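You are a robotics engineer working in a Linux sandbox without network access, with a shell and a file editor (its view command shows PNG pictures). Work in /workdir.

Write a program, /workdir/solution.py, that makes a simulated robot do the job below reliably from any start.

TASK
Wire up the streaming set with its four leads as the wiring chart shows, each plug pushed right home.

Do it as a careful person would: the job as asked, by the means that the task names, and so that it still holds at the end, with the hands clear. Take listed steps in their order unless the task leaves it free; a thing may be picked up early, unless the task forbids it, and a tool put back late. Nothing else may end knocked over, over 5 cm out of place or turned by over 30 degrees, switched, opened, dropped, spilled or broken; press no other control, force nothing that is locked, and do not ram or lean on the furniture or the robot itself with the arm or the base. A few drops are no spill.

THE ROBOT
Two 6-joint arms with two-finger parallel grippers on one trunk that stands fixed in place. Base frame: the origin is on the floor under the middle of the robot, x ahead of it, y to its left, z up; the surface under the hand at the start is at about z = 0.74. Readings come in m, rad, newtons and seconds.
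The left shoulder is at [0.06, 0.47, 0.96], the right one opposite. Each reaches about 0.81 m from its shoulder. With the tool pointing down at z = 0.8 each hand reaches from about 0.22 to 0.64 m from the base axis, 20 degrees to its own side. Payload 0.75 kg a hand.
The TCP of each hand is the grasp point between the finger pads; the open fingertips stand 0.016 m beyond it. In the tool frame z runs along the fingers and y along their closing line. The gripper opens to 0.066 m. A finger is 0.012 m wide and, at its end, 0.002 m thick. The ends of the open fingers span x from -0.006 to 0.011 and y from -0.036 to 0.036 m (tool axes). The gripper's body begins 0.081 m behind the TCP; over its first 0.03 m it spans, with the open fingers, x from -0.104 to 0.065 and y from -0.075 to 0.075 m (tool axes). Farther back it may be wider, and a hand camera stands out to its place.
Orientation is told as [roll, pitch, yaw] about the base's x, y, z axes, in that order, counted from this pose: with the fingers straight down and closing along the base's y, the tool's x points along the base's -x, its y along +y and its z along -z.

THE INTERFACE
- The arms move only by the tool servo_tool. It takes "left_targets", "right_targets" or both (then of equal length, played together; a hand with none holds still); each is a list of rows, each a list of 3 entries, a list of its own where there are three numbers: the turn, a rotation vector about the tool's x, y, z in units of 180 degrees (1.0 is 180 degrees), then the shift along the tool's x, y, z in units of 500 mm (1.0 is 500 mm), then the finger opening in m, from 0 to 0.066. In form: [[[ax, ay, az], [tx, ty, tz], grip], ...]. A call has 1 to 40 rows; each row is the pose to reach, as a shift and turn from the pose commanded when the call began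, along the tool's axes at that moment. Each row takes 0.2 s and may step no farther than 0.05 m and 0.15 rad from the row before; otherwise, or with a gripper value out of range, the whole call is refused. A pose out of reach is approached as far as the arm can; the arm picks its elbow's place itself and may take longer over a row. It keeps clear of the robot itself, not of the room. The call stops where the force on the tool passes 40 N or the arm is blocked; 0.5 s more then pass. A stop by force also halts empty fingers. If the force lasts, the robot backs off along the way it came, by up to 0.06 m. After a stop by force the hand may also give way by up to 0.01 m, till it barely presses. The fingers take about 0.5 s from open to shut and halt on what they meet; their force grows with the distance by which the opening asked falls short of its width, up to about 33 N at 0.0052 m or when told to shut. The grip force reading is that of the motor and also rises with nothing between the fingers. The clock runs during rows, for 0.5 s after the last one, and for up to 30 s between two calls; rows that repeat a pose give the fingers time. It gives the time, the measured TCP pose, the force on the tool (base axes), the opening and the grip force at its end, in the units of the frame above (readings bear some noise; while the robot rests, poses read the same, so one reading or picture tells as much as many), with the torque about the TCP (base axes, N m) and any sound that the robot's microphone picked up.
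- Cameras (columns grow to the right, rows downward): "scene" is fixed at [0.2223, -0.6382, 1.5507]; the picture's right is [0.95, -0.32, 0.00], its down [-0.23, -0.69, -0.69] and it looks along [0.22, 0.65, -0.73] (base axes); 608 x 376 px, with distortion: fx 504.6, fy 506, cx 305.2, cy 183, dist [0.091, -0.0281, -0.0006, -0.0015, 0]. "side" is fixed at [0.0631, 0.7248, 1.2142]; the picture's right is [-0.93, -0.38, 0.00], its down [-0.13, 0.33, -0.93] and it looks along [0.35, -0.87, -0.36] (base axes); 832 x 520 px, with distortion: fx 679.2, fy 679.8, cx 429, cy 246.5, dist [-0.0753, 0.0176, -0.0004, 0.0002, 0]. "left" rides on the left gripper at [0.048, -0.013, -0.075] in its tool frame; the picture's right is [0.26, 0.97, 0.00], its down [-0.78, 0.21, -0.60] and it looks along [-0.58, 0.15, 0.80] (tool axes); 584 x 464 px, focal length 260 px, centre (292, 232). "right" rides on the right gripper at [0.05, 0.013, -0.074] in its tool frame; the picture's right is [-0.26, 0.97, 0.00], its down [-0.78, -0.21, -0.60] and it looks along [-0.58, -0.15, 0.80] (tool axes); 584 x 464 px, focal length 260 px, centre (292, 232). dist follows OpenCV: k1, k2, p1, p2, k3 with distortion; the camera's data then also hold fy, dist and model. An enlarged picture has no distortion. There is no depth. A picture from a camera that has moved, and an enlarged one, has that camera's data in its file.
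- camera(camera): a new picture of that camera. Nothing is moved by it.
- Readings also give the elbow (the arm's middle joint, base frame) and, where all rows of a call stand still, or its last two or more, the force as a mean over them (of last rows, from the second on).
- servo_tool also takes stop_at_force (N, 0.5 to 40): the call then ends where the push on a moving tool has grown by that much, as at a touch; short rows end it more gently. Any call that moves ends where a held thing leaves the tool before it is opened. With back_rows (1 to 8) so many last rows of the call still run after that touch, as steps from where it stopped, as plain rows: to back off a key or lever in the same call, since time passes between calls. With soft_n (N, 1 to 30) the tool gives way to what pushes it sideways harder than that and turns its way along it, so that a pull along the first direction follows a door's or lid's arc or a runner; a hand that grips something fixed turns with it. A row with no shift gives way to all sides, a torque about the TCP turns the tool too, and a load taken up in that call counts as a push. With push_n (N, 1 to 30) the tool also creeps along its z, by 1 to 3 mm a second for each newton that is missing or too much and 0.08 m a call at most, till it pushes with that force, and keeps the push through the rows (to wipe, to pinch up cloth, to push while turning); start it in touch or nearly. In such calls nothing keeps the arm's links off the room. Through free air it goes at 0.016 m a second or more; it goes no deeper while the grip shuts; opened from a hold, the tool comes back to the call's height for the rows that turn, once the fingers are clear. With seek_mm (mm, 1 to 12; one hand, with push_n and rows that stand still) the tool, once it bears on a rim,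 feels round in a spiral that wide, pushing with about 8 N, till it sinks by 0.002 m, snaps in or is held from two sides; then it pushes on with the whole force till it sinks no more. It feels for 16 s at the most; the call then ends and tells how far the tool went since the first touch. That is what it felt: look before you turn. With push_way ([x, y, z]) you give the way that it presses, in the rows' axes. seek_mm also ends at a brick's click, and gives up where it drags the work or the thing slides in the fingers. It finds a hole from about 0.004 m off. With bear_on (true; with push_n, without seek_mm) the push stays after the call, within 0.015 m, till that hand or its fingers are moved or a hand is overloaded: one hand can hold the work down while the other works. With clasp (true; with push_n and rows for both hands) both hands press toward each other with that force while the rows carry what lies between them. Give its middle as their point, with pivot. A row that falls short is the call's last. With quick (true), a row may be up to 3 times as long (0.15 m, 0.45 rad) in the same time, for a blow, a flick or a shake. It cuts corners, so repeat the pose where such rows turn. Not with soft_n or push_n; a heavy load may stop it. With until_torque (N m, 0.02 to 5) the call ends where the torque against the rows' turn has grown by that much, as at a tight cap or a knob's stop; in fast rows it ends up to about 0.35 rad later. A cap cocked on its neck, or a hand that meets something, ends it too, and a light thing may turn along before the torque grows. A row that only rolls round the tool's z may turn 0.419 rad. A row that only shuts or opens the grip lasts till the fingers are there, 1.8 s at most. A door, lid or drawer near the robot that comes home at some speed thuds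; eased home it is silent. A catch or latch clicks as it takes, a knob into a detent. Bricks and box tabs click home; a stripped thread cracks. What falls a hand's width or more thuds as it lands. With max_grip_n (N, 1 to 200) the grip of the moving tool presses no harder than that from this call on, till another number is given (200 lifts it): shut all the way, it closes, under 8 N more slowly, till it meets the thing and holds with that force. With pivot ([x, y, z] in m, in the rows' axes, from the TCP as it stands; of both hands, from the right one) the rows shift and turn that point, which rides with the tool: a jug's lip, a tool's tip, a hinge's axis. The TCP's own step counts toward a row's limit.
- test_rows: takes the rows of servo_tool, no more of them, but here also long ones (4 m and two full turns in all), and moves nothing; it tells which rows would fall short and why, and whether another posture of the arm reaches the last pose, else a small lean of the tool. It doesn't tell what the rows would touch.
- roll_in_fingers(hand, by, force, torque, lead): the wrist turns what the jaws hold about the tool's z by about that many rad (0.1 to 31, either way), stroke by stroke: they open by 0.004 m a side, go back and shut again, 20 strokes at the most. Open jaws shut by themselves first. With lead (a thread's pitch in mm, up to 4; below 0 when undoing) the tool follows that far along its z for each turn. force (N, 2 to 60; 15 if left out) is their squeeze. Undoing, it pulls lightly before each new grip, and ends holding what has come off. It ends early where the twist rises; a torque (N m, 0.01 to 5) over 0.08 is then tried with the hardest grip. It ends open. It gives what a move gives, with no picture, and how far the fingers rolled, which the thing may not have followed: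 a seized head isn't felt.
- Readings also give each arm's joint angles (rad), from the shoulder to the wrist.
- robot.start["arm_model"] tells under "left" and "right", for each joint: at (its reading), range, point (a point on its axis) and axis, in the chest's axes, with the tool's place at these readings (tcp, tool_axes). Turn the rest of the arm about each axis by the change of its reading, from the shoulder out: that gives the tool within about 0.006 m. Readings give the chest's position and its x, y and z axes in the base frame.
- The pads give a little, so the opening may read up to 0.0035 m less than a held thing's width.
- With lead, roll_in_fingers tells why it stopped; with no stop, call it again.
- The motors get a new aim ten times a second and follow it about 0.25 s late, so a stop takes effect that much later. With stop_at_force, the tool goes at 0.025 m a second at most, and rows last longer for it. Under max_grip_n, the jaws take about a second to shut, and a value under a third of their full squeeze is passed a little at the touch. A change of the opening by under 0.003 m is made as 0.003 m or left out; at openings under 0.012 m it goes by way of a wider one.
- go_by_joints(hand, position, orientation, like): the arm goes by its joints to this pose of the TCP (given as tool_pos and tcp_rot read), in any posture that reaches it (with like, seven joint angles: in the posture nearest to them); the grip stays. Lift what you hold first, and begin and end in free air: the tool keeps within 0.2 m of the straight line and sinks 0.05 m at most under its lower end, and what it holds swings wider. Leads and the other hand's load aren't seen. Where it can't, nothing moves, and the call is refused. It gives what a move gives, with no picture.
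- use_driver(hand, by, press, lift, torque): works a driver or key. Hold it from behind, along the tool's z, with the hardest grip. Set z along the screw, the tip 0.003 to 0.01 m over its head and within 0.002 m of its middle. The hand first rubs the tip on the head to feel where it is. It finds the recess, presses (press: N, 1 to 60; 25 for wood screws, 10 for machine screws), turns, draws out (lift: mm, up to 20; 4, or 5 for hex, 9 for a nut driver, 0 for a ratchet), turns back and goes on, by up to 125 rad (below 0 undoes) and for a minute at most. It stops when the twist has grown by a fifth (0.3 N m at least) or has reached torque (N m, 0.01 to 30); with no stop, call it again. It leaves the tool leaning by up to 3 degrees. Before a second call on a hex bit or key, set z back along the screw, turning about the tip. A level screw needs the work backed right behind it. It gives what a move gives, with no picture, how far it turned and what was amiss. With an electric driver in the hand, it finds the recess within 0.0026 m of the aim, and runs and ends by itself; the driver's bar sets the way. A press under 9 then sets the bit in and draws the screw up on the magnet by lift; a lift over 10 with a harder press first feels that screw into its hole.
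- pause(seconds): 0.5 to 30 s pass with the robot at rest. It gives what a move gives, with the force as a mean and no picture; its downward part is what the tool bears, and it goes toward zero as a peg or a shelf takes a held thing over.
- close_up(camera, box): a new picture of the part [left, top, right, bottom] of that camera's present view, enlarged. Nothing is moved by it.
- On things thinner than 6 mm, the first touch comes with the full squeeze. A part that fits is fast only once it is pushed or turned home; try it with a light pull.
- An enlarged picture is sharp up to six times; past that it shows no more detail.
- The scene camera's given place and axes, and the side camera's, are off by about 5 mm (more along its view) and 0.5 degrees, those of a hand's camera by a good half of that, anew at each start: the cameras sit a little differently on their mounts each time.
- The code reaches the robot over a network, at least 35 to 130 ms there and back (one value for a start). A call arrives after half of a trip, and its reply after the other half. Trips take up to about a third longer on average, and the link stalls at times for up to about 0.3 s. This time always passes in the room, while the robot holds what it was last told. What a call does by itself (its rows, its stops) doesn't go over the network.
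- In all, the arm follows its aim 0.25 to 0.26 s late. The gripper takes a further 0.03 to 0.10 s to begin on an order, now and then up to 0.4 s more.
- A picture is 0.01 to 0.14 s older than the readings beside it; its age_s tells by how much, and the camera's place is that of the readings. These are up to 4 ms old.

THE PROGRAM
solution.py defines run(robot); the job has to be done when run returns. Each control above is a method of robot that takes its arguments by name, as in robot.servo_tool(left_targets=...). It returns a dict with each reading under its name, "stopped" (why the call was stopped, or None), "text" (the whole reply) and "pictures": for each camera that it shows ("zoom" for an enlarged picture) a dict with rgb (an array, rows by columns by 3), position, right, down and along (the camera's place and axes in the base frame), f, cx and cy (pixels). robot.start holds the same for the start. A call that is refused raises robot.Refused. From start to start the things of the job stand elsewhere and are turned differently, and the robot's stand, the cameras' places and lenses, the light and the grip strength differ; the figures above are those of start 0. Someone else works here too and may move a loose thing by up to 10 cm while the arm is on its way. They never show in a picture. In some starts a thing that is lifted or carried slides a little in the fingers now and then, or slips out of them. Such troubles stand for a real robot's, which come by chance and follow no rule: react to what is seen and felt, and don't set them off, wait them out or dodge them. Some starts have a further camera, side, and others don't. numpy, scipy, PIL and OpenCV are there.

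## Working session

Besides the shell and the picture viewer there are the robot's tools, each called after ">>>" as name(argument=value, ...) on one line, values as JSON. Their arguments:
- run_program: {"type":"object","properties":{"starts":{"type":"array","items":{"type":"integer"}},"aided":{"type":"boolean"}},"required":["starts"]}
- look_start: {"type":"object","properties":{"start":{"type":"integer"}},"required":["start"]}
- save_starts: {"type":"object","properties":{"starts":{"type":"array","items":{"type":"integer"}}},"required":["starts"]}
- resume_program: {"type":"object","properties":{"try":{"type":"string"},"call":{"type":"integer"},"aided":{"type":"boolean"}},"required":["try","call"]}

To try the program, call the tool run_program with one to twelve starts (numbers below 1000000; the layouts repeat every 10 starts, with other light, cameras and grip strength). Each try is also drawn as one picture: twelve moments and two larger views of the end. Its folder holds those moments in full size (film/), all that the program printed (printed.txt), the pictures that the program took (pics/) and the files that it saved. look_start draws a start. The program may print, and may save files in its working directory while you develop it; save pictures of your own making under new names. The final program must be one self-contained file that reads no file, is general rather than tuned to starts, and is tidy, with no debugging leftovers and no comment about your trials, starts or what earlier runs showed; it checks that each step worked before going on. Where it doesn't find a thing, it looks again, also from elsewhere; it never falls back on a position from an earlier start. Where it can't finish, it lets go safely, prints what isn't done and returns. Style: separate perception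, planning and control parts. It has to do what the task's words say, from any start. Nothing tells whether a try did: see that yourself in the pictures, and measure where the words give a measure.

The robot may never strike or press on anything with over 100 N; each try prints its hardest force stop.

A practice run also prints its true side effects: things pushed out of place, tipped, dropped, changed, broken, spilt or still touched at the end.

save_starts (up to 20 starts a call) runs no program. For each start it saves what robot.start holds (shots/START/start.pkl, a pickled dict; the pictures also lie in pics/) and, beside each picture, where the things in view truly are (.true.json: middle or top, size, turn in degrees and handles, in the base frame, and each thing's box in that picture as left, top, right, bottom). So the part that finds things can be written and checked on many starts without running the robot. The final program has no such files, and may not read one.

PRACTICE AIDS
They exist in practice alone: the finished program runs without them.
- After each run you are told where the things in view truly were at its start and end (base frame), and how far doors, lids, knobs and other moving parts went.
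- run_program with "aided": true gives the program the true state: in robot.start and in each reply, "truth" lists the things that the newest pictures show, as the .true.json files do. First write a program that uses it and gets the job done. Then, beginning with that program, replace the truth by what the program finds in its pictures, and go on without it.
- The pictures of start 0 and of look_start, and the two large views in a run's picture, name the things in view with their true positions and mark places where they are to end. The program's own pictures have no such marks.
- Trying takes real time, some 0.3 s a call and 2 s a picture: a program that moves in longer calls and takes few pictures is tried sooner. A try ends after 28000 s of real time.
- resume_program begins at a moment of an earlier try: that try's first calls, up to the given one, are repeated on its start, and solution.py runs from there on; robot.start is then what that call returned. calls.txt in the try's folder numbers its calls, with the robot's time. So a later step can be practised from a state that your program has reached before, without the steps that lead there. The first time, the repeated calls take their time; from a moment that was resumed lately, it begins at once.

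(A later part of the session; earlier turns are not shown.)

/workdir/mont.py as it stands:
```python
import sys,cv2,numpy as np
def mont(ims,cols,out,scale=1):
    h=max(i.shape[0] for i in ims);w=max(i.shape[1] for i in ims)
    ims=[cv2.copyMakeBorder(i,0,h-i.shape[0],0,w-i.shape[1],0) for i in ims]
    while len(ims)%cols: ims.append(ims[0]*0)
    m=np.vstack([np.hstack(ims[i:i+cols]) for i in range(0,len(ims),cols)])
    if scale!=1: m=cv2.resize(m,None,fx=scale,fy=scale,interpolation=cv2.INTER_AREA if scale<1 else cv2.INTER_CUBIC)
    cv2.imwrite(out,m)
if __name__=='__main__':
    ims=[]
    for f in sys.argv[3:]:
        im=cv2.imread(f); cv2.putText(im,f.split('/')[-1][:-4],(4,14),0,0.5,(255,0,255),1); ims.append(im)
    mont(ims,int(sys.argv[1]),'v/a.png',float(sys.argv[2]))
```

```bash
        points, pixels, outward, shown = match_plug_outline(view, kind, pose, reach)
        if len(points) < 10:
            return Fit(guess, 0.0, 0, None)
        pose, error, information = adjust(view, pose, points, pixels, outward, guess, cov, max(reach / 4, 0.6))
    count = (abs(error) < max(1.0, 0.3 * per_mm)).sum()
    return Fit(pose, count / shown, count, information)


def likeness_to_plug(view, kind, pose):
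    """How well the lead's colour fills this outline and stops at it, from -1 to 1."""
    _, pixels, outward, _ = outline(view, HULLS[kind], pose)
    step = 1.8 * MM * view.f / np.linalg.norm(pose[:3, 3]) * outward
    inside, outside = (np.clip(sample(view.tints[kind], pixels + s) / 0.7, 0, 1) for s in (-step, step))
    return ((inside - outside) * view.shows(pixels)).mean()


MAP_CELL = 1.5 * MM
MAP_POINTS = np.stack(np.meshgrid(np.arange(-0.33, 0, MAP_CELL), np.arange(-0.45, 0.45, MAP_CELL), [TABLE + 5 * MM],
                                  indexing="ij"), axis=-1)[:, :, 0]


def lying(kind, x, y, yaw):
    """The pose of a plug that lies on the table with its body's middle at x, y."""
    return frame((x, y, TABLE + KINDS[kind].height / 2), yaw=yaw) @ frame((KINDS[kind].length / 2, 0, 0))


def middle_of(plug):
    return apply(plug.pose, [-KINDS[plug.kind].length / 2, 0, 0])


def fit_lying_plug(view, camera, kind, pose):
    fit = fit_plug(view, kind, camera @ pose, spread((5, 5, 1.5), (2, 3, 10)), (4.0, 2.5, 1.5, 1.0, 0.6))
    return Plug(kind, inv(camera) @ fit.pose, min(fit.share, likeness_to_plug(view, kind, fit.pose) / 0.75))


def find_plugs(view, camera):
    """The plugs that lie on the table in this view; camera is the set's pose in the camera."""
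    pixels = view.project(apply(camera, MAP_POINTS))
    shown, plugs = view.shows(pixels), []
    for kind, size in KINDS.items():
        mask = ((sample(view.tints[kind], pixels) > 0.45) & shown).astype(np.uint8)
        count, labels = cv2.connectedComponents(cv2.morphologyEx(mask, cv2.MORPH_OPEN, disc(0.3 * size.width / MAP_CELL)))
        for label in range(1, count):
            cells = MAP_POINTS[labels == label]
            if not 0.3 < len(cells) * MAP_CELL ** 2 / (size.length * size.width) < 5:
                continue
            poses = [lying(kind, *cells.mean(axis=0)[:2], yaw) @ frame((along * MM, 0, 0))
                     for yaw in np.arange(0, 360, 15) * DEG for along in (-5, 0, 5)]
            poses.sort(key=lambda pose: -likeness_to_plug(view, kind, camera @ pose))
            plugs.append(max((fit_lying_plug(view, camera, kind, pose) for pose in poses[:5]), key=lambda p: p.share))
    return [plug for plug in plugs if plug.share > 0.55]


class Calibration:
    """Where a hand truly is in the set's frame, learnt from its camera's sightings of the set.

    The unknowns are the set's pose in the base frame, an offset for each joint and one for the tool.
    """

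    AHEAD = frame((0.5, 0.0, 0.79))
    PRIOR = np.r_[spread((25, 80, 15), (0.3, 0.3, 4)), np.array([1, 1, 1, 4, 4, 4]) * DEG, spread(1.5, 0.5)]
    SLOP = spread(0.5, 0.15)

    def __init__(self, chain):
        self.chain = chain
        self.values = np.zeros(18)
        self.cov = np.diag(self.PRIOR ** 2)
        self.sightings = []
        self.remainder = np.eye(4)

    def model(self, joints):
        """The hand's pose by the present values, and its twist in the set's frame for a change of each."""
        base = inv(self.AHEAD @ twist(self.values[:6]))
        tool, jacobian = self.chain.forward(joints + self.values[6:12])
        pose = base @ tool @ twist(self.values[12:])
        return pose, np.c_[-np.eye(6), adjoint(base @ frame(tool[:3, 3])) @ jacobian, adjoint(pose)]

    def slop(self, pose):
        return adjoint(pose) @ np.diag(self.SLOP ** 2) @ adjoint(pose).T

    def pose(self, joints):
        return self.model(joints)[0] @ self.remainder

    def doubt(self, joints):
        pose, jacobian = self.model(joints)
        return jacobian @ self.cov @ jacobian.T + 2 * self.slop(pose)

    def solve(self, pose, joints):
        """The joints' readings at which the hand has this pose, and whether they reach it."""
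        tool = self.AHEAD @ twist(self.values[:6]) @ pose @ inv(twist(self.values[12:]) @ self.remainder)
        joints, reached = self.chain.solve(tool, joints + self.values[6:12])
        return joints - self.values[6:12], reached

    def learn(self, joints, pose, information):
        """Take in a sighting, given as the pose that best suits both it and what was known before."""
        loose = information + inv(adjoint(pose) @ np.diag(spread(20, 8) ** 2) @ adjoint(pose).T)
        seen = twist(inv(loose) @ inv(self.doubt(joints)) @ untwist(pose @ inv(self.pose(joints)))) @ pose
        self.sightings.append((joints, seen, inv(inv(loose) + self.slop(pose))))
        for _ in range(3):
            normal, pull = np.diag(self.PRIOR ** -2), -self.values / self.PRIOR ** 2
            for angles, measured, weight in self.sightings:
                expected, jacobian = self.model(angles)
                error = untwist(measured @ inv(expected))
                weighted = jacobian.T @ weight / max(1.0, np.sqrt(error @ weight @ error) / 4)
                normal, pull = normal + weighted @ jacobian, pull + weighted @ error
            self.cov = inv(normal)
            self.values = self.values + self.cov @ pull
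        self.remainder = inv(self.model(joints)[0]) @ pose
E
cat > dev.py <<'E'
import glob,pickle,sys,os,time
for _f in sorted(glob.glob('/workdir/src/*.py')): exec(compile(open(_f).read(),_f,'exec'))
from mont import mont
from scipy.spatial.transform import Rotation
np.set_printoptions(suppress=True,precision=2,linewidth=200)
def show(T): return np.r_[T[:3,3]*1000,Rotation.from_matrix(T[:3,:3]).as_euler('xyz',degrees=True)]
def bgr(v): return (255*np.clip(v.rgb[...,::-1]/255,0,1)**.75).astype('u1').copy()
def dots(im,px,col,r=0.8):
    for u in px:
        if abs(u).max()<2e3: cv2.circle(im,tuple((u*8).astype(int)),int(r*8),col,-1,cv2.LINE_AA,3)
def tool(reply,side): return frame(reply[side+"_tool_pos"],*reply[side+"_tcp_rot"])@FINGERS_DOWN
def label(im,t):
    im=im[::-1,::-1].copy();cv2.putText(im,t,(4,14),0,.5,(0,0,0),3);cv2.putText(im,t,(4,14),0,.5,(0,255,255),1);return im
E
cat > t1.py <<'E'
from dev import *
ims=[]
for r in('21','22'):
    st,L=pickle.load(open(f'runs/009_start{r}/out.pkl','rb'))
    for side,i0 in(('left',0),('right',30)):
        K=Kinematics(st,side);C=Calibration(K);e=L[i0];p=e['pic'];cast=colour_cast(L[i0+1]['pic'])
        m=inv(from_axes([p[k] for k in('right','down','along')],p['position']))@tool(e['reply'],side)
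        m=fit_fingers(View(p),0.066,m).pose;print(r,side,'cast',cast,'straight',K.straight)
        for n,i in enumerate(range(i0,i0+30)):
            e=L[i];v=View(e['pic'],cast);v.hidden=v.paint(finger_hulls(0.066),m,3)
            q=K.solve(tool(e['reply'],side),np.array(e['reply'][side+'_joint angles'])[K.used])[0]
            H=C.pose(q);cov=C.doubt(q);g=m@inv(H);t=time.time()
            sd=np.sqrt(np.diag(adjoint(inv(H))@cov@adjoint(inv(H)).T))/spread(1,1)
            f=fit_set(v,g,g,cov);w=''
            if f.share<0.7 and n<6: f=find_set(v,g,cov);w='find'
            H2=inv(f.pose)@m;ok=f.share>.6 and f.count>15
            if ok: C.learn(q,H2,f.information)
            P=find_plugs(v,m@inv(C.pose(q))) if n<7 else []
            if n<12 or not ok: print(i,w,round(f.share,2),f.count,show(inv(H)@H2).round(1),'sd',sd.round(1),round(time.time()-t,1),[(p.kind[0],*(middle_of(p)*1e3).round().astype(int).tolist(),round(heading(p.pose)/DEG),round(float(p.share),2)) for p in P])
        print(C.values/np.r_[spread(1,1),[DEG]*6,spread(1,1)])
E
python t1.py
```

```text
21 left cast [1.   1.02 0.98] straight 0.6205215356406232
0 find 0.0 0 [ 29.7   4.9 -16.6  -2.7   6.6  -2.8] sd [43.5 62.7 48.9  5.   4.9  4.4] 1.2 []
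1 find 0.04 14 [ 2.7 29.7 19.5 -1.4  6.2  2.4] sd [30.4 69.9 47.   4.5  4.7  5.1] 1.2 []
2 find 0.0 0 [-0.8 -0.1  0.1  0.  -0.1  0. ] sd [35.3 72.1 46.4  4.8  4.6  4.9] 1.2 []
3 find 0.26 67 [ 71.  -93.2  50.9 -12.1  13.4  -4.6] sd [29.9 79.2 28.4  4.2  4.3  5.7] 1.4 []
4 find 0.0 0 [ 0.  0.  0.  0. -0. -0.] sd [43.8 78.2 29.9  3.7  4.3  5.9] 1.3 []
5 find 0.0 0 [ 0. -0. -0. -0.  0. -0.] sd [59.4 43.2 72.2  3.7  5.4  5.1] 1.4 []
6  0.0 0 [-0. -0.  0. -0.  0.  0.] sd [54.5 62.1 53.4  5.2  4.9  4.1] 0.0 []
7  0.0 0 [ 0.2  0.  -0.  -0.   0.  -0. ] sd [29.7 64.7 54.   4.9  4.5  4.9] 0.0 []
8  0.02 3 [-1.9 -4.1  2.9 -0.6 -0.5 -0.8] sd [61.  58.2 29.1  4.5  4.7  5. ] 0.0 []
9  0.0 0 [-1.   0.7 -0.6 -0.  -0.1 -0. ] sd [62.4 47.7 42.9  4.4  5.2  4.7] 0.0 []
10  0.0 0 [ 0.2  0.7 -0.5  0.2  0.3  0.9] sd [45.6 64.7 41.7  4.8  4.6  5. ] 0.0 []
11  0.0 0 [-0. -0. -0.  0.  0.  0.] sd [25.8 65.6 54.9  5.   4.2  5. ] 0.0 []
12  0.0 0 [ 3.1 -1.3 -0.7 -0.4 -0.5 -0.3] sd [70.9 48.3 47.7  4.6  5.3  4.3] 0.0 []
13  0.0 0 [-1.2  1.9 -1.6 -0.3 -0.4 -0.2] sd [57.3 51.  47.3  4.5  5.2  4.5] 0.0 []
14  0.0 0 [ 9.7  2.6 -0.6  0.6 -1.5 -1.7] sd [44.6 62.  57.1  3.7  5.   5.4] 0.0 []
15  0.0 0 [ 0.  0.  0. -0.  0.  0.] sd [43.6 74.9 36.1  3.9  4.3  5.9] 0.0 []
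16  0.02 5 [ 0.7  2.6 -5.3  0.9  0.1 -0.3] sd [60.5 58.  31.3  4.4  4.7  5.1] 0.0 []
17  0.0 0 [-0.1  0.1 -0.1 -0.  -0.   0. ] sd [56.  50.1 52.9  4.7  5.3  4.3] 0.0 []
18  0.08 5 [  7.9  -3.7 -11.2   1.2   0.7   0.3] sd [73.2 37.9 46.8  4.4  5.5  4.4] 0.0 []
19  0.01 3 [-7.4  9.7  2.6  1.   1.  -1.1] sd [51.1 61.9 38.9  4.5  4.7  5.1] 0.0 []
20  0.0 0 [ 0. -0.  0.  0.  0.  0.] sd [67.6 34.7 71.5  3.4  5.6  5. ] 0.0 []
21  0.0 0 [ 0. -0.  0. -0.  0. -0.] sd [27.8 67.4 51.6  4.9  4.4  5. ] 0.0 []
22  0.03 8 [ 0.7  3.   4.9  0.2 -0.   0.2] sd [44.3 68.2 37.5  4.6  4.5  5.2] 0.0 []
23  0.0 0 [-2.1 -2.  -0.1 -0.  -1.3 -1. ] sd [59.1 52.6 41.7  4.6  5.1  4.6] 0.0 []
24  0.0 0 [0. 0. 0. 0. 0. 0.] sd [65.2 62.7 50.1  4.9  5.   4.3] 0.0 []
25  0.0 0 [-0. -0.  0. -0.  0.  0.] sd [52.7 57.3 47.8  5.   5.   4.2] 0.0 []
26  0.0 0 [-0.  0. -0. -0.  0.  0.] sd [43.3 63.  45.7  4.9  4.5  4.8] 0.0 []
27  0.0 0 [ 1.9 -1.8  0.9  0.   0.2  0.1] sd [35.2 72.4 38.8  4.9  4.1  5.3] 0.0 []
28  0.0 0 [ 0.  0.  0. -0.  0.  0.] sd [43.  64.  44.7  4.9  4.5  4.9] 0.0 []
29  0.0 0 [ 0. -0. -0.  0.  0.  0.] sd [52.4 57.4 47.5  5.   5.   4.3] 0.0 []
[0. 0. 0. 0. 0. 0. 0. 0. 0. 0. 0. 0. 0. 0. 0. 0. 0. 0.]
21 right cast [1.06 1.   0.94] straight 3.4150087513140504
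30 find 0.98 357 [-11.1 118.4   0.8   2.6   0.4  -2.8] sd [29.4 81.8 19.2  4.3  3.7  6. ] 1.4 [('s', -88, -72, -42, 36, 0.98), ('s', -55, -117, -42, 35, 0.72), ('u', -67, -213, -43, 22, 0.96), ('u', -46, -265, -43, 22, 0.92)]
31  1.0 160 [ 1.4 -1.1 -0.2  0.6  0.2  0.3] sd [1.7 2.  1.5 1.2 0.4 0.6] 0.4 [('v', -115, 202, -42, 15, 1.0), ('v', -101, 147, -42, 15, 1.0), ('n', -109, 97, -41, 6, 0.93), ('n', -103, 41, -41, 7, 0.97), ('s', -88, -71, -42, 36, 1.0), ('s', -56, -115, -42, 35, 0.59), ('u', -67, -212, -42, 22, 0.99), ('u', -46, -264, -42, 22, 0.94)]
32  0.99 177 [ 1.4 -0.5  0.6  0.2 -0.  -0. ] sd [1.7 1.  1.5 0.3 0.3 0.3] 0.3 [('n', -109, 98, -41, 6, 0.68), ('n', -103, 42, -41, 6, 1.0), ('s', -88, -71, -42, 37, 1.0), ('s', -55, -116, -42, 37, 0.96), ('u', -67, -212, -42, 21, 0.94)]
33  0.94 157 [ 0.2  0.1 -0.3 -0.3 -0.1  0. ] sd [1.2 1.  1.3 0.3 0.3 0.3] 0.4 [('v', -115, 201, -42, 15, 1.0), ('v', -101, 147, -42, 15, 1.0), ('n', -109, 96, -41, 6, 0.89), ('n', -104, 40, -41, 6, 0.65), ('s', -89, -71, -42, 35, 0.8), ('s', -59, -119, -42, 35, 0.73), ('u', -67, -212, -42, 24, 0.89), ('u', -46, -264, -42, 21, 0.85)]
34  1.0 199 [ 1.1 -0.3  0.2 -0.1  0.6 -0.2] sd [1.7 1.5 1.4 0.3 0.4 0.3] 0.3 [('v', -100, 149, -42, 15, 0.94), ('n', -109, 98, -41, 5, 0.99), ('n', -102, 42, -41, 5, 0.98), ('s', -88, -72, -42, 37, 0.99), ('s', -54, -117, -42, 35, 1.0)]
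35  1.0 138 [-0.4  0.3 -0.8  0.1  0.1  0. ] sd [1.1 0.9 1.  0.3 0.3 0.2] 0.4 [('v', -115, 201, -41, 15, 1.0), ('v', -100, 147, -42, 16, 0.8), ('n', -108, 95, -41, 6, 0.88), ('n', -102, 39, -41, 6, 0.98), ('s', -88, -73, -42, 35, 0.98), ('s', -54, -118, -42, 35, 0.91), ('u', -67, -214, -42, 37, 0.56)]
36  0.99 159 [ 0.2 -0.   0.1 -0.   0.1 -0.1] sd [0.8 0.9 0.8 0.2 0.2 0.2] 0.3 [('v', -100, 148, -42, 15, 0.9), ('n', -107, 98, -42, 6, 0.88), ('n', -101, 40, -42, 5, 0.77), ('s', -88, -72, -42, 37, 0.91), ('s', -56, -116, -41, 38, 0.94), ('u', -58, -216, -42, 113, 0.57)]
37  1.0 114 [ 0.7  0.3 -0.  -0.   0.  -0.1] sd [0.8 0.8 0.8 0.2 0.2 0.2] 0.0 []
38  1.0 78 [-0.5 -0.1 -0.1  0.   0.   0. ] sd [0.9 0.8 0.8 0.2 0.2 0.2] 0.0 []
39  1.0 185 [-0.8 -0.1  0.2  0.1 -0.   0. ] sd [0.9 0.8 0.8 0.2 0.2 0.2] 0.0 []
40  1.0 265 [ 0.5  0.3  0.4  0.  -0.   0. ] sd [0.8 0.8 0.8 0.2 0.2 0.2] 0.0 []
41  1.0 146 [ 0.1 -0.2 -0.4 -0.  -0.  -0. ] sd [0.7 0.8 0.8 0.2 0.2 0.2] 0.0 []
[ -10.57 -131.52   -4.03   -0.02   -0.47   -0.72    0.1    -0.2     0.68   -2.27    2.08   -0.77    2.45   -0.23    1.97   -0.2     0.45   -0.01]
22 left cast [0.98 1.03 0.99] straight 2.573886728134482
0 find 0.97 226 [ -4.5 -25.9   2.1  -1.1   0.1   3.4] sd [29.4 81.8 19.1  4.3  3.7  6. ] 1.5 [('v', -62, 224, -42, -4, 1.0), ('v', -58, 280, -42, -4, 0.95), ('n', -77, 88, -42, -15, 1.0)]
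1  0.93 115 [ 1.3 -0.9 -0.8  0.5  0.1  0.1] sd [1.6 2.3 1.5 1.2 0.4 0.6] 0.2 [('n', -91, 32, -40, -18, 0.57), ('n', -77, 88, -41, -15, 0.94), ('s', -107, -50, -42, 4, 1.0), ('s', -103, -106, -42, 3, 0.98)]
2  0.92 37 [ 0.4  0.7 -1.1 -0.1 -0.2 -0.2] sd [1.7 1.1 1.6 0.3 0.3 0.3] 0.3 [('v', -62, 223, -42, -4, 1.0), ('v', -58, 279, -42, -4, 1.0), ('n', -92, 33, -41, -16, 0.93)]
3  0.95 179 [ 0.3 -0.4  0.4 -0.   0.2  0.1] sd [1.3 1.1 1.3 0.3 0.3 0.3] 0.4 [('v', -62, 224, -42, -4, 0.75), ('v', -58, 280, -42, -4, 0.93), ('n', -92, 34, -41, -15, 0.91), ('n', -77, 88, -41, -16, 0.97), ('s', -107, -50, -42, 3, 1.0), ('s', -103, -106, -42, 3, 0.98), ('u', -109, -166, -43, 6, 1.0), ('u', -102, -221, -43, 7, 1.0)]
4  1.0 42 [-0.3 -0.3  0.2  0.1  0.5  0.2] sd [2.2 1.4 1.7 0.4 0.6 0.3] 0.2 [('v', -61, 223, -41, -4, 0.92), ('v', -58, 280, -42, -4, 0.94), ('n', -76, 85, -41, -15, 0.98)]
5  1.0 139 [ 0.1  1.  -0.2  0.2  0.1 -0.3] sd [1.1 1.  0.9 0.3 0.3 0.3] 0.1 [('v', -62, 224, -42, -4, 1.0), ('v', -57, 280, -42, -4, 0.99)]
6  1.0 84 [ 0.1  0.1  0.1 -0.   0.1  0.1] sd [0.9 0.9 0.8 0.3 0.2 0.2] 0.2 [('v', -62, 225, -42, 176, 0.86), ('n', -92, 33, -41, -16, 0.73), ('n', -76, 87, -42, -15, 1.0)]
7  1.0 157 [ 0.3 -0.3 -0.1  0.1  0.  -0. ] sd [0.9 0.8 0.9 0.2 0.2 0.2] 0.0 []
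8  0.99 160 [-0.2  0.3  0.7  0.   0.2 -0.2] sd [1.1 0.9 0.9 0.3 0.3 0.2] 0.0 []
9  0.98 80 [ 0.2 -0.7  0.4 -0.   0.1  0.1] sd [0.8 0.8 0.8 0.2 0.2 0.2] 0.0 []
10  1.0 114 [-0.2  0.1 -0.6 -0.1 -0.1  0. ] sd [0.8 0.8 0.8 0.2 0.2 0.2] 0.0 []
11  1.0 160 [0.5 0.3 0.3 0.1 0.  0.1] sd [0.8 0.9 0.8 0.2 0.2 0.2] 0.0 []
12  0.85 11 [-0.8 -0.2  0.2  0.1  0.  -0.2] sd [0.8 0.8 0.8 0.2 0.2 0.2] 0.0 []
[-4.66 27.97 -5.11 -0.18  0.01  0.19 -0.01  0.6  -0.57 -0.66  0.93 -2.78  2.68 -0.04  2.8   0.12  0.47  0.04]
22 right cast [1.06 1.02 0.92] straight 2.577384897422391
30 find 0.98 259 [ -1.8 -31.5   2.4  -0.7   4.6   9.6] sd [29.4 81.8 19.1  4.3  3.7  6. ] 1.4 [('u', -109, -166, -43, 7, 0.98), ('u', -103, -222, -43, 7, 1.0)]
31  1.0 163 [ 1.3 -1.2 -0.4  0.6  0.2  0.2] sd [1.6 2.3 1.5 1.2 0.4 0.6] 0.3 [('n', -92, 34, -41, -16, 0.98), ('n', -77, 88, -41, -16, 0.87), ('s', -107, -50, -42, 3, 1.0), ('s', -103, -106, -42, 3, 1.0), ('u', -109, -166, -42, 7, 1.0), ('u', -103, -222, -42, 6, 0.97)]
32  1.0 60 [ 0.3 -0.6 -0.   0.1 -0.1  0. ] sd [1.7 1.1 1.6 0.3 0.3 0.3] 0.2 [('s', -106, -50, -42, 3, 0.98), ('s', -103, -106, -42, 3, 0.97), ('u', -109, -165, -42, 7, 0.98), ('u', -103, -221, -42, 7, 1.0)]
33  1.0 216 [-0.5  0.5 -0.4 -0.1  0.  -0.1] sd [1.2 1.3 1.3 0.3 0.3 0.3] 0.2 [('n', -77, 87, -40, -17, 0.55), ('s', -104, -106, -42, 4, 1.0), ('s', -107, -50, -42, 3, 1.0)]
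34  1.0 131 [ 1.4  0.3 -0.2 -0.   0.3 -0.3] sd [1.6 1.6 1.4 0.3 0.4 0.3] 0.2 [('s', -103, -106, -42, 3, 0.98), ('s', -105, -48, -43, 3, 1.0), ('u', -109, -166, -43, 7, 1.0), ('u', -102, -222, -43, 8, 0.99)]
35  1.0 213 [ 0.7 -0.1 -0.2  0.   0.2  0.2] sd [1.1 1.  1.  0.3 0.3 0.3] 0.2 [('n', -92, 34, -41, -16, 1.0), ('n', -77, 88, -41, -16, 1.0), ('s', -106, -52, -43, 4, 0.96)]
36  1.0 172 [-0.1  0.1 -0.1 -0.1 -0.  -0.1] sd [0.8 0.9 0.8 0.2 0.2 0.2] 0.3 [('n', -91, 35, -41, -16, 0.82), ('s', -106, -50, -42, 3, 0.98), ('s', -103, -106, -42, 4, 0.98), ('u', -108, -166, -43, 7, 1.0)]
37  1.0 58 [ 0.5 -0.6  0.4  0.1 -0.   0.1] sd [0.8 0.8 0.8 0.2 0.2 0.2] 0.0 []
38  1.0 165 [-0.  -0.  -0.2  0.  -0.1 -0. ] sd [0.9 0.8 0.8 0.2 0.2 0.2] 0.0 []
39  0.97 132 [-0.4  0.1  0.3  0.1  0.1  0. ] sd [0.9 0.9 0.8 0.2 0.2 0.2] 0.0 []
40  0.98 163 [ 0.3  0.3  0.2 -0.1  0.   0. ] sd [0.8 0.8 0.8 0.2 0.2 0.2] 0.0 []
41  1.0 142 [ 0.2 -0.2 -0.1  0.   0.   0. ] sd [0.8 0.8 0.8 0.2 0.2 0.2] 0.0 []
50  0.0 0 [-0.1  0.1 -0.   0.  -0.   0. ] sd [0.8 0.8 0.8 0.2 0.2 0.2] 0.0 []
[-16.69  38.05  -5.45  -0.23  -0.36   1.35  -0.36   0.19  -0.19   4.94   0.45   5.27   2.37  -0.57   1.47   0.08   0.41   0.08]
```

```bash
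cd /workdir; cat > t2.py <<'E'
from dev import *
np.set_printoptions(precision=3)
st,L=pickle.load(open(f'runs/009_start21/out.pkl','rb'))
for side in('left','right'):
    for k,v in st['arm_model'][side].items(): print(side,k,v)
print([L[i]['reply']['left_joint angles'] for i in(0,5,27)])
for s in range(20):
    st=pickle.load(open(f'shots/{s}/start.pkl','rb'));print(s,st['left_joint angles'],st['right_joint angles'],st['left_tool_pos'],st['right_tool_pos'],st['chest position'])
E
python t2.py
```

```text
left at [1.01264, 0.87808, 0.0, 0.40841, 0.00087, 1.87483, 1.00583]
left range [[-3.05433, 3.05433], [-1.81514, 1.22173], [0.0, 0.0], [0.03491, 3.10669], [-3.05433, 3.05433], [-1.8326, 2.19911], [-3.05433, 3.05433]]
left point [[0.06, 0.47, -0.0481], [0.06, 0.47, 0.0], [0.06, 0.47, 0.0], [0.2024, 0.2419, 0.1457], [0.3041, 0.0791, 0.2018], [0.3549, -0.0024, 0.2299], [0.3537, -0.0007, 0.1251]]
left axis [[0.0, 0.0, -1.0], [0.8483, 0.5296, 0.0], [0.0, 0.0, 0.0], [0.8483, 0.5296, 0.0], [-0.5083, 0.8142, -0.2804], [0.8484, 0.5294, -0.0008], [0.0111, -0.0163, 0.9998]]
left slides [False, False, False, False, False, False, False]
left tcp [0.3527, 0.0009, 0.0302]
left tool_axes [[-0.9999, 0.0063, 0.0105], [0.0065, 0.9998, 0.0163], [-0.0104, 0.0163, -0.9998]]
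right at [0.33475, -0.17157, 0.0, 1.80537, 0.00087, 1.52751, 0.33091]
right range [[-3.05433, 3.05433], [-1.81514, 1.22173], [0.0, 0.0], [0.03491, 3.10669], [-3.05433, 3.05433], [-1.8326, 2.19911], [-3.05433, 3.05433]]
right point [[0.06, -0.47, -0.048], [0.06, -0.47, 0.0], [0.06, -0.47, 0.0], [0.067, -0.4676, 0.3058], [0.2556, -0.402, 0.2932], [0.3498, -0.3692, 0.2869], [0.3478, -0.3698, 0.1822]]
right axis [[0.0, 0.0, 1.0], [-0.3286, 0.9445, 0.0], [0.0, 0.0, 0.0], [-0.3286, 0.9445, 0.0], [0.9426, 0.3279, -0.0629], [-0.3285, 0.9445, 0.0008], [-0.0189, -0.0057, -0.9998]]
right slides [False, False, False, False, False, False, False]
right tcp [0.3461, -0.3703, 0.0872]
right tool_axes [[-0.9998, -0.0029, 0.0181], [-0.003, 1.0, -0.0056], [-0.0181, -0.0057, -0.9998]]
[[0.909, 0.368, 0.0, 1.578, -0.318, 1.012, 1.059], [0.763, 0.243, 0.0, 2.22, -0.466, 0.253, 0.689], [1.065, 0.976, 0.0, 0.956, -0.503, 1.018, 1.276]]
0 [0.902, 0.283, 0.0, 1.422, 0.002, 1.456, 0.897] [1.045, 0.157, 0.0, 1.293, 0.0, 1.71, 1.042] [0.3289, 0.1292, 0.9911] [0.2609, -0.124, 1.0829] [0.0, -0.0002, 0.96]
1 [0.997, 0.74, 0.0, 0.672, 0.0, 1.754, 0.991] [0.663, -0.054, 0.0, 1.466, 0.0, 1.747, 0.66] [0.3518, 0.0186, 0.9886] [0.325, -0.263, 1.1103] [0.0001, 0.0001, 0.96]
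2 [0.878, 0.154, 0.0, 1.278, 0.002, 1.731, 0.874] [0.885, 0.178, 0.0, 1.417, 0.0, 1.562, 0.88] [0.314, 0.1639, 1.0889] [0.3186, -0.1538, 1.0372] [-0.0, -0.0002, 0.9601]
3 [1.066, 0.374, 0.0, 1.028, 0.002, 1.765, 1.059] [0.885, 0.18, 0.0, 1.353, 0.002, 1.628, 0.88] [0.2806, 0.0711, 1.069] [0.3184, -0.1539, 1.0561] [-0.0001, -0.0001, 0.96]
4 [1.065, 0.347, 0.0, 1.105, 0.002, 1.712, 1.059] [0.89, 0.208, 0.0, 1.408, 0.002, 1.546, 0.883] [0.2791, 0.0754, 1.0575] [0.3213, -0.1464, 1.0285] [-0.0002, 0.0001, 0.9599]
5 [0.906, 0.3, 0.0, 1.398, 0.0, 1.466, 0.901] [0.695, 0.079, 0.0, 1.573, 0.002, 1.51, 0.688] [0.3304, 0.1249, 0.991] [0.3504, -0.2276, 1.0308] [0.0, 0.0002, 0.9601]
6 [1.066, 0.389, 0.0, 1.019, 0.0, 1.756, 1.063] [0.595, 0.134, 0.0, 1.506, 0.0, 1.522, 0.592] [0.282, 0.0666, 1.0637] [0.3865, -0.2487, 1.0287] [0.0002, 0.0001, 0.9602]
7 [0.927, 0.4, 0.0, 1.246, 0.002, 1.517, 0.923] [0.881, 0.152, 0.0, 1.457, 0.0, 1.557, 0.876] [0.3399, 0.0969, 0.9907] [0.3143, -0.162, 1.0366] [0.0001, 0.0002, 0.96]
8 [0.916, 0.356, 0.0, 1.316, 0.0, 1.494, 0.913] [0.658, 0.197, 0.0, 1.473, 0.002, 1.492, 0.653] [0.3362, 0.1092, 0.991] [0.3854, -0.2182, 1.0127] [-0.0001, -0.0, 0.96]
9 [1.063, 0.34, 0.0, 1.14, 0.0, 1.686, 1.058] [0.705, 0.12, 0.0, 1.569, 0.0, 1.473, 0.702] [0.2788, 0.0765, 1.0502] [0.3562, -0.2182, 1.0156] [0.0001, 0.0, 0.9599]
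10 [0.92, 0.365, 0.0, 1.187, 0.002, 1.613, 0.915] [0.864, 0.042, 0.0, 1.353, 0.0, 1.766, 0.86] [0.3371, 0.1052, 1.025] [0.2961, -0.1931, 1.11] [-0.0001, 0.0003, 0.96]
11 [1.105, 0.63, 0.0, 0.661, 0.002, 1.876, 1.1] [0.223, 0.028, 0.0, 1.58, 0.0, 1.557, 0.22] [0.2883, 0.016, 1.0501] [0.414, -0.3895, 1.0479] [0.0001, -0.0, 0.9599]
12 [0.709, 0.136, 0.0, 1.435, 0.002, 1.593, 0.705] [0.915, 0.33, 0.0, 1.353, 0.0, 1.48, 0.908] [0.3599, 0.2126, 1.0497] [0.3334, -0.1157, 0.9908] [-0.0002, 0.0002, 0.96]
13 [0.901, 0.264, 0.0, 1.34, 0.0, 1.56, 0.895] [0.703, 0.108, 0.0, 1.433, 0.0, 1.623, 0.698] [0.3279, 0.1323, 1.0245] [0.3556, -0.2199, 1.061] [0.0001, -0.0, 0.9602]
14 [1.049, 0.225, 0.0, 1.232, 0.0, 1.705, 1.044] [0.881, 0.155, 0.0, 1.375, 0.0, 1.634, 0.876] [0.269, 0.1072, 1.0737] [0.3147, -0.1607, 1.0598] [0.0002, 0.0, 0.9597]
15 [1.049, 0.227, 0.0, 1.276, 0.0, 1.66, 1.044] [0.871, 0.089, 0.0, 1.442, 0.0, 1.632, 0.866] [0.2698, 0.1053, 1.0594] [0.3057, -0.1781, 1.0657] [0.0, 0.0002, 0.96]
16 [0.89, 0.225, 0.0, 1.309, 0.002, 1.63, 0.887] [0.881, 0.175, 0.0, 1.239, 0.002, 1.751, 0.878] [0.3242, 0.1428, 1.0511] [0.3159, -0.159, 1.0924] [0.0002, 0.0002, 0.96]
17 [0.908, 0.309, 0.0, 1.208, 0.002, 1.648, 0.906] [0.703, 0.11, 0.0, 1.536, 0.0, 1.515, 0.696] [0.3328, 0.1204, 1.0444] [0.3558, -0.2194, 1.0296] [-0.0001, 0.0, 0.96]
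18 [0.925, 0.391, 0.0, 1.262, 0.0, 1.511, 0.922] [0.885, 0.182, 0.0, 1.478, 0.002, 1.501, 0.88] [0.3394, 0.0996, 0.9904] [0.3179, -0.1543, 1.0176] [-0.0001, -0.0, 0.9601]
19 [0.908, 0.297, 0.0, 1.285, 0.0, 1.585, 0.902] [0.869, 0.101, 0.0, 1.246, 0.0, 1.815, 0.866] [0.3309, 0.1237, 1.0266] [0.3041, -0.1813, 1.1194] [0.0, -0.0, 0.9599]
```

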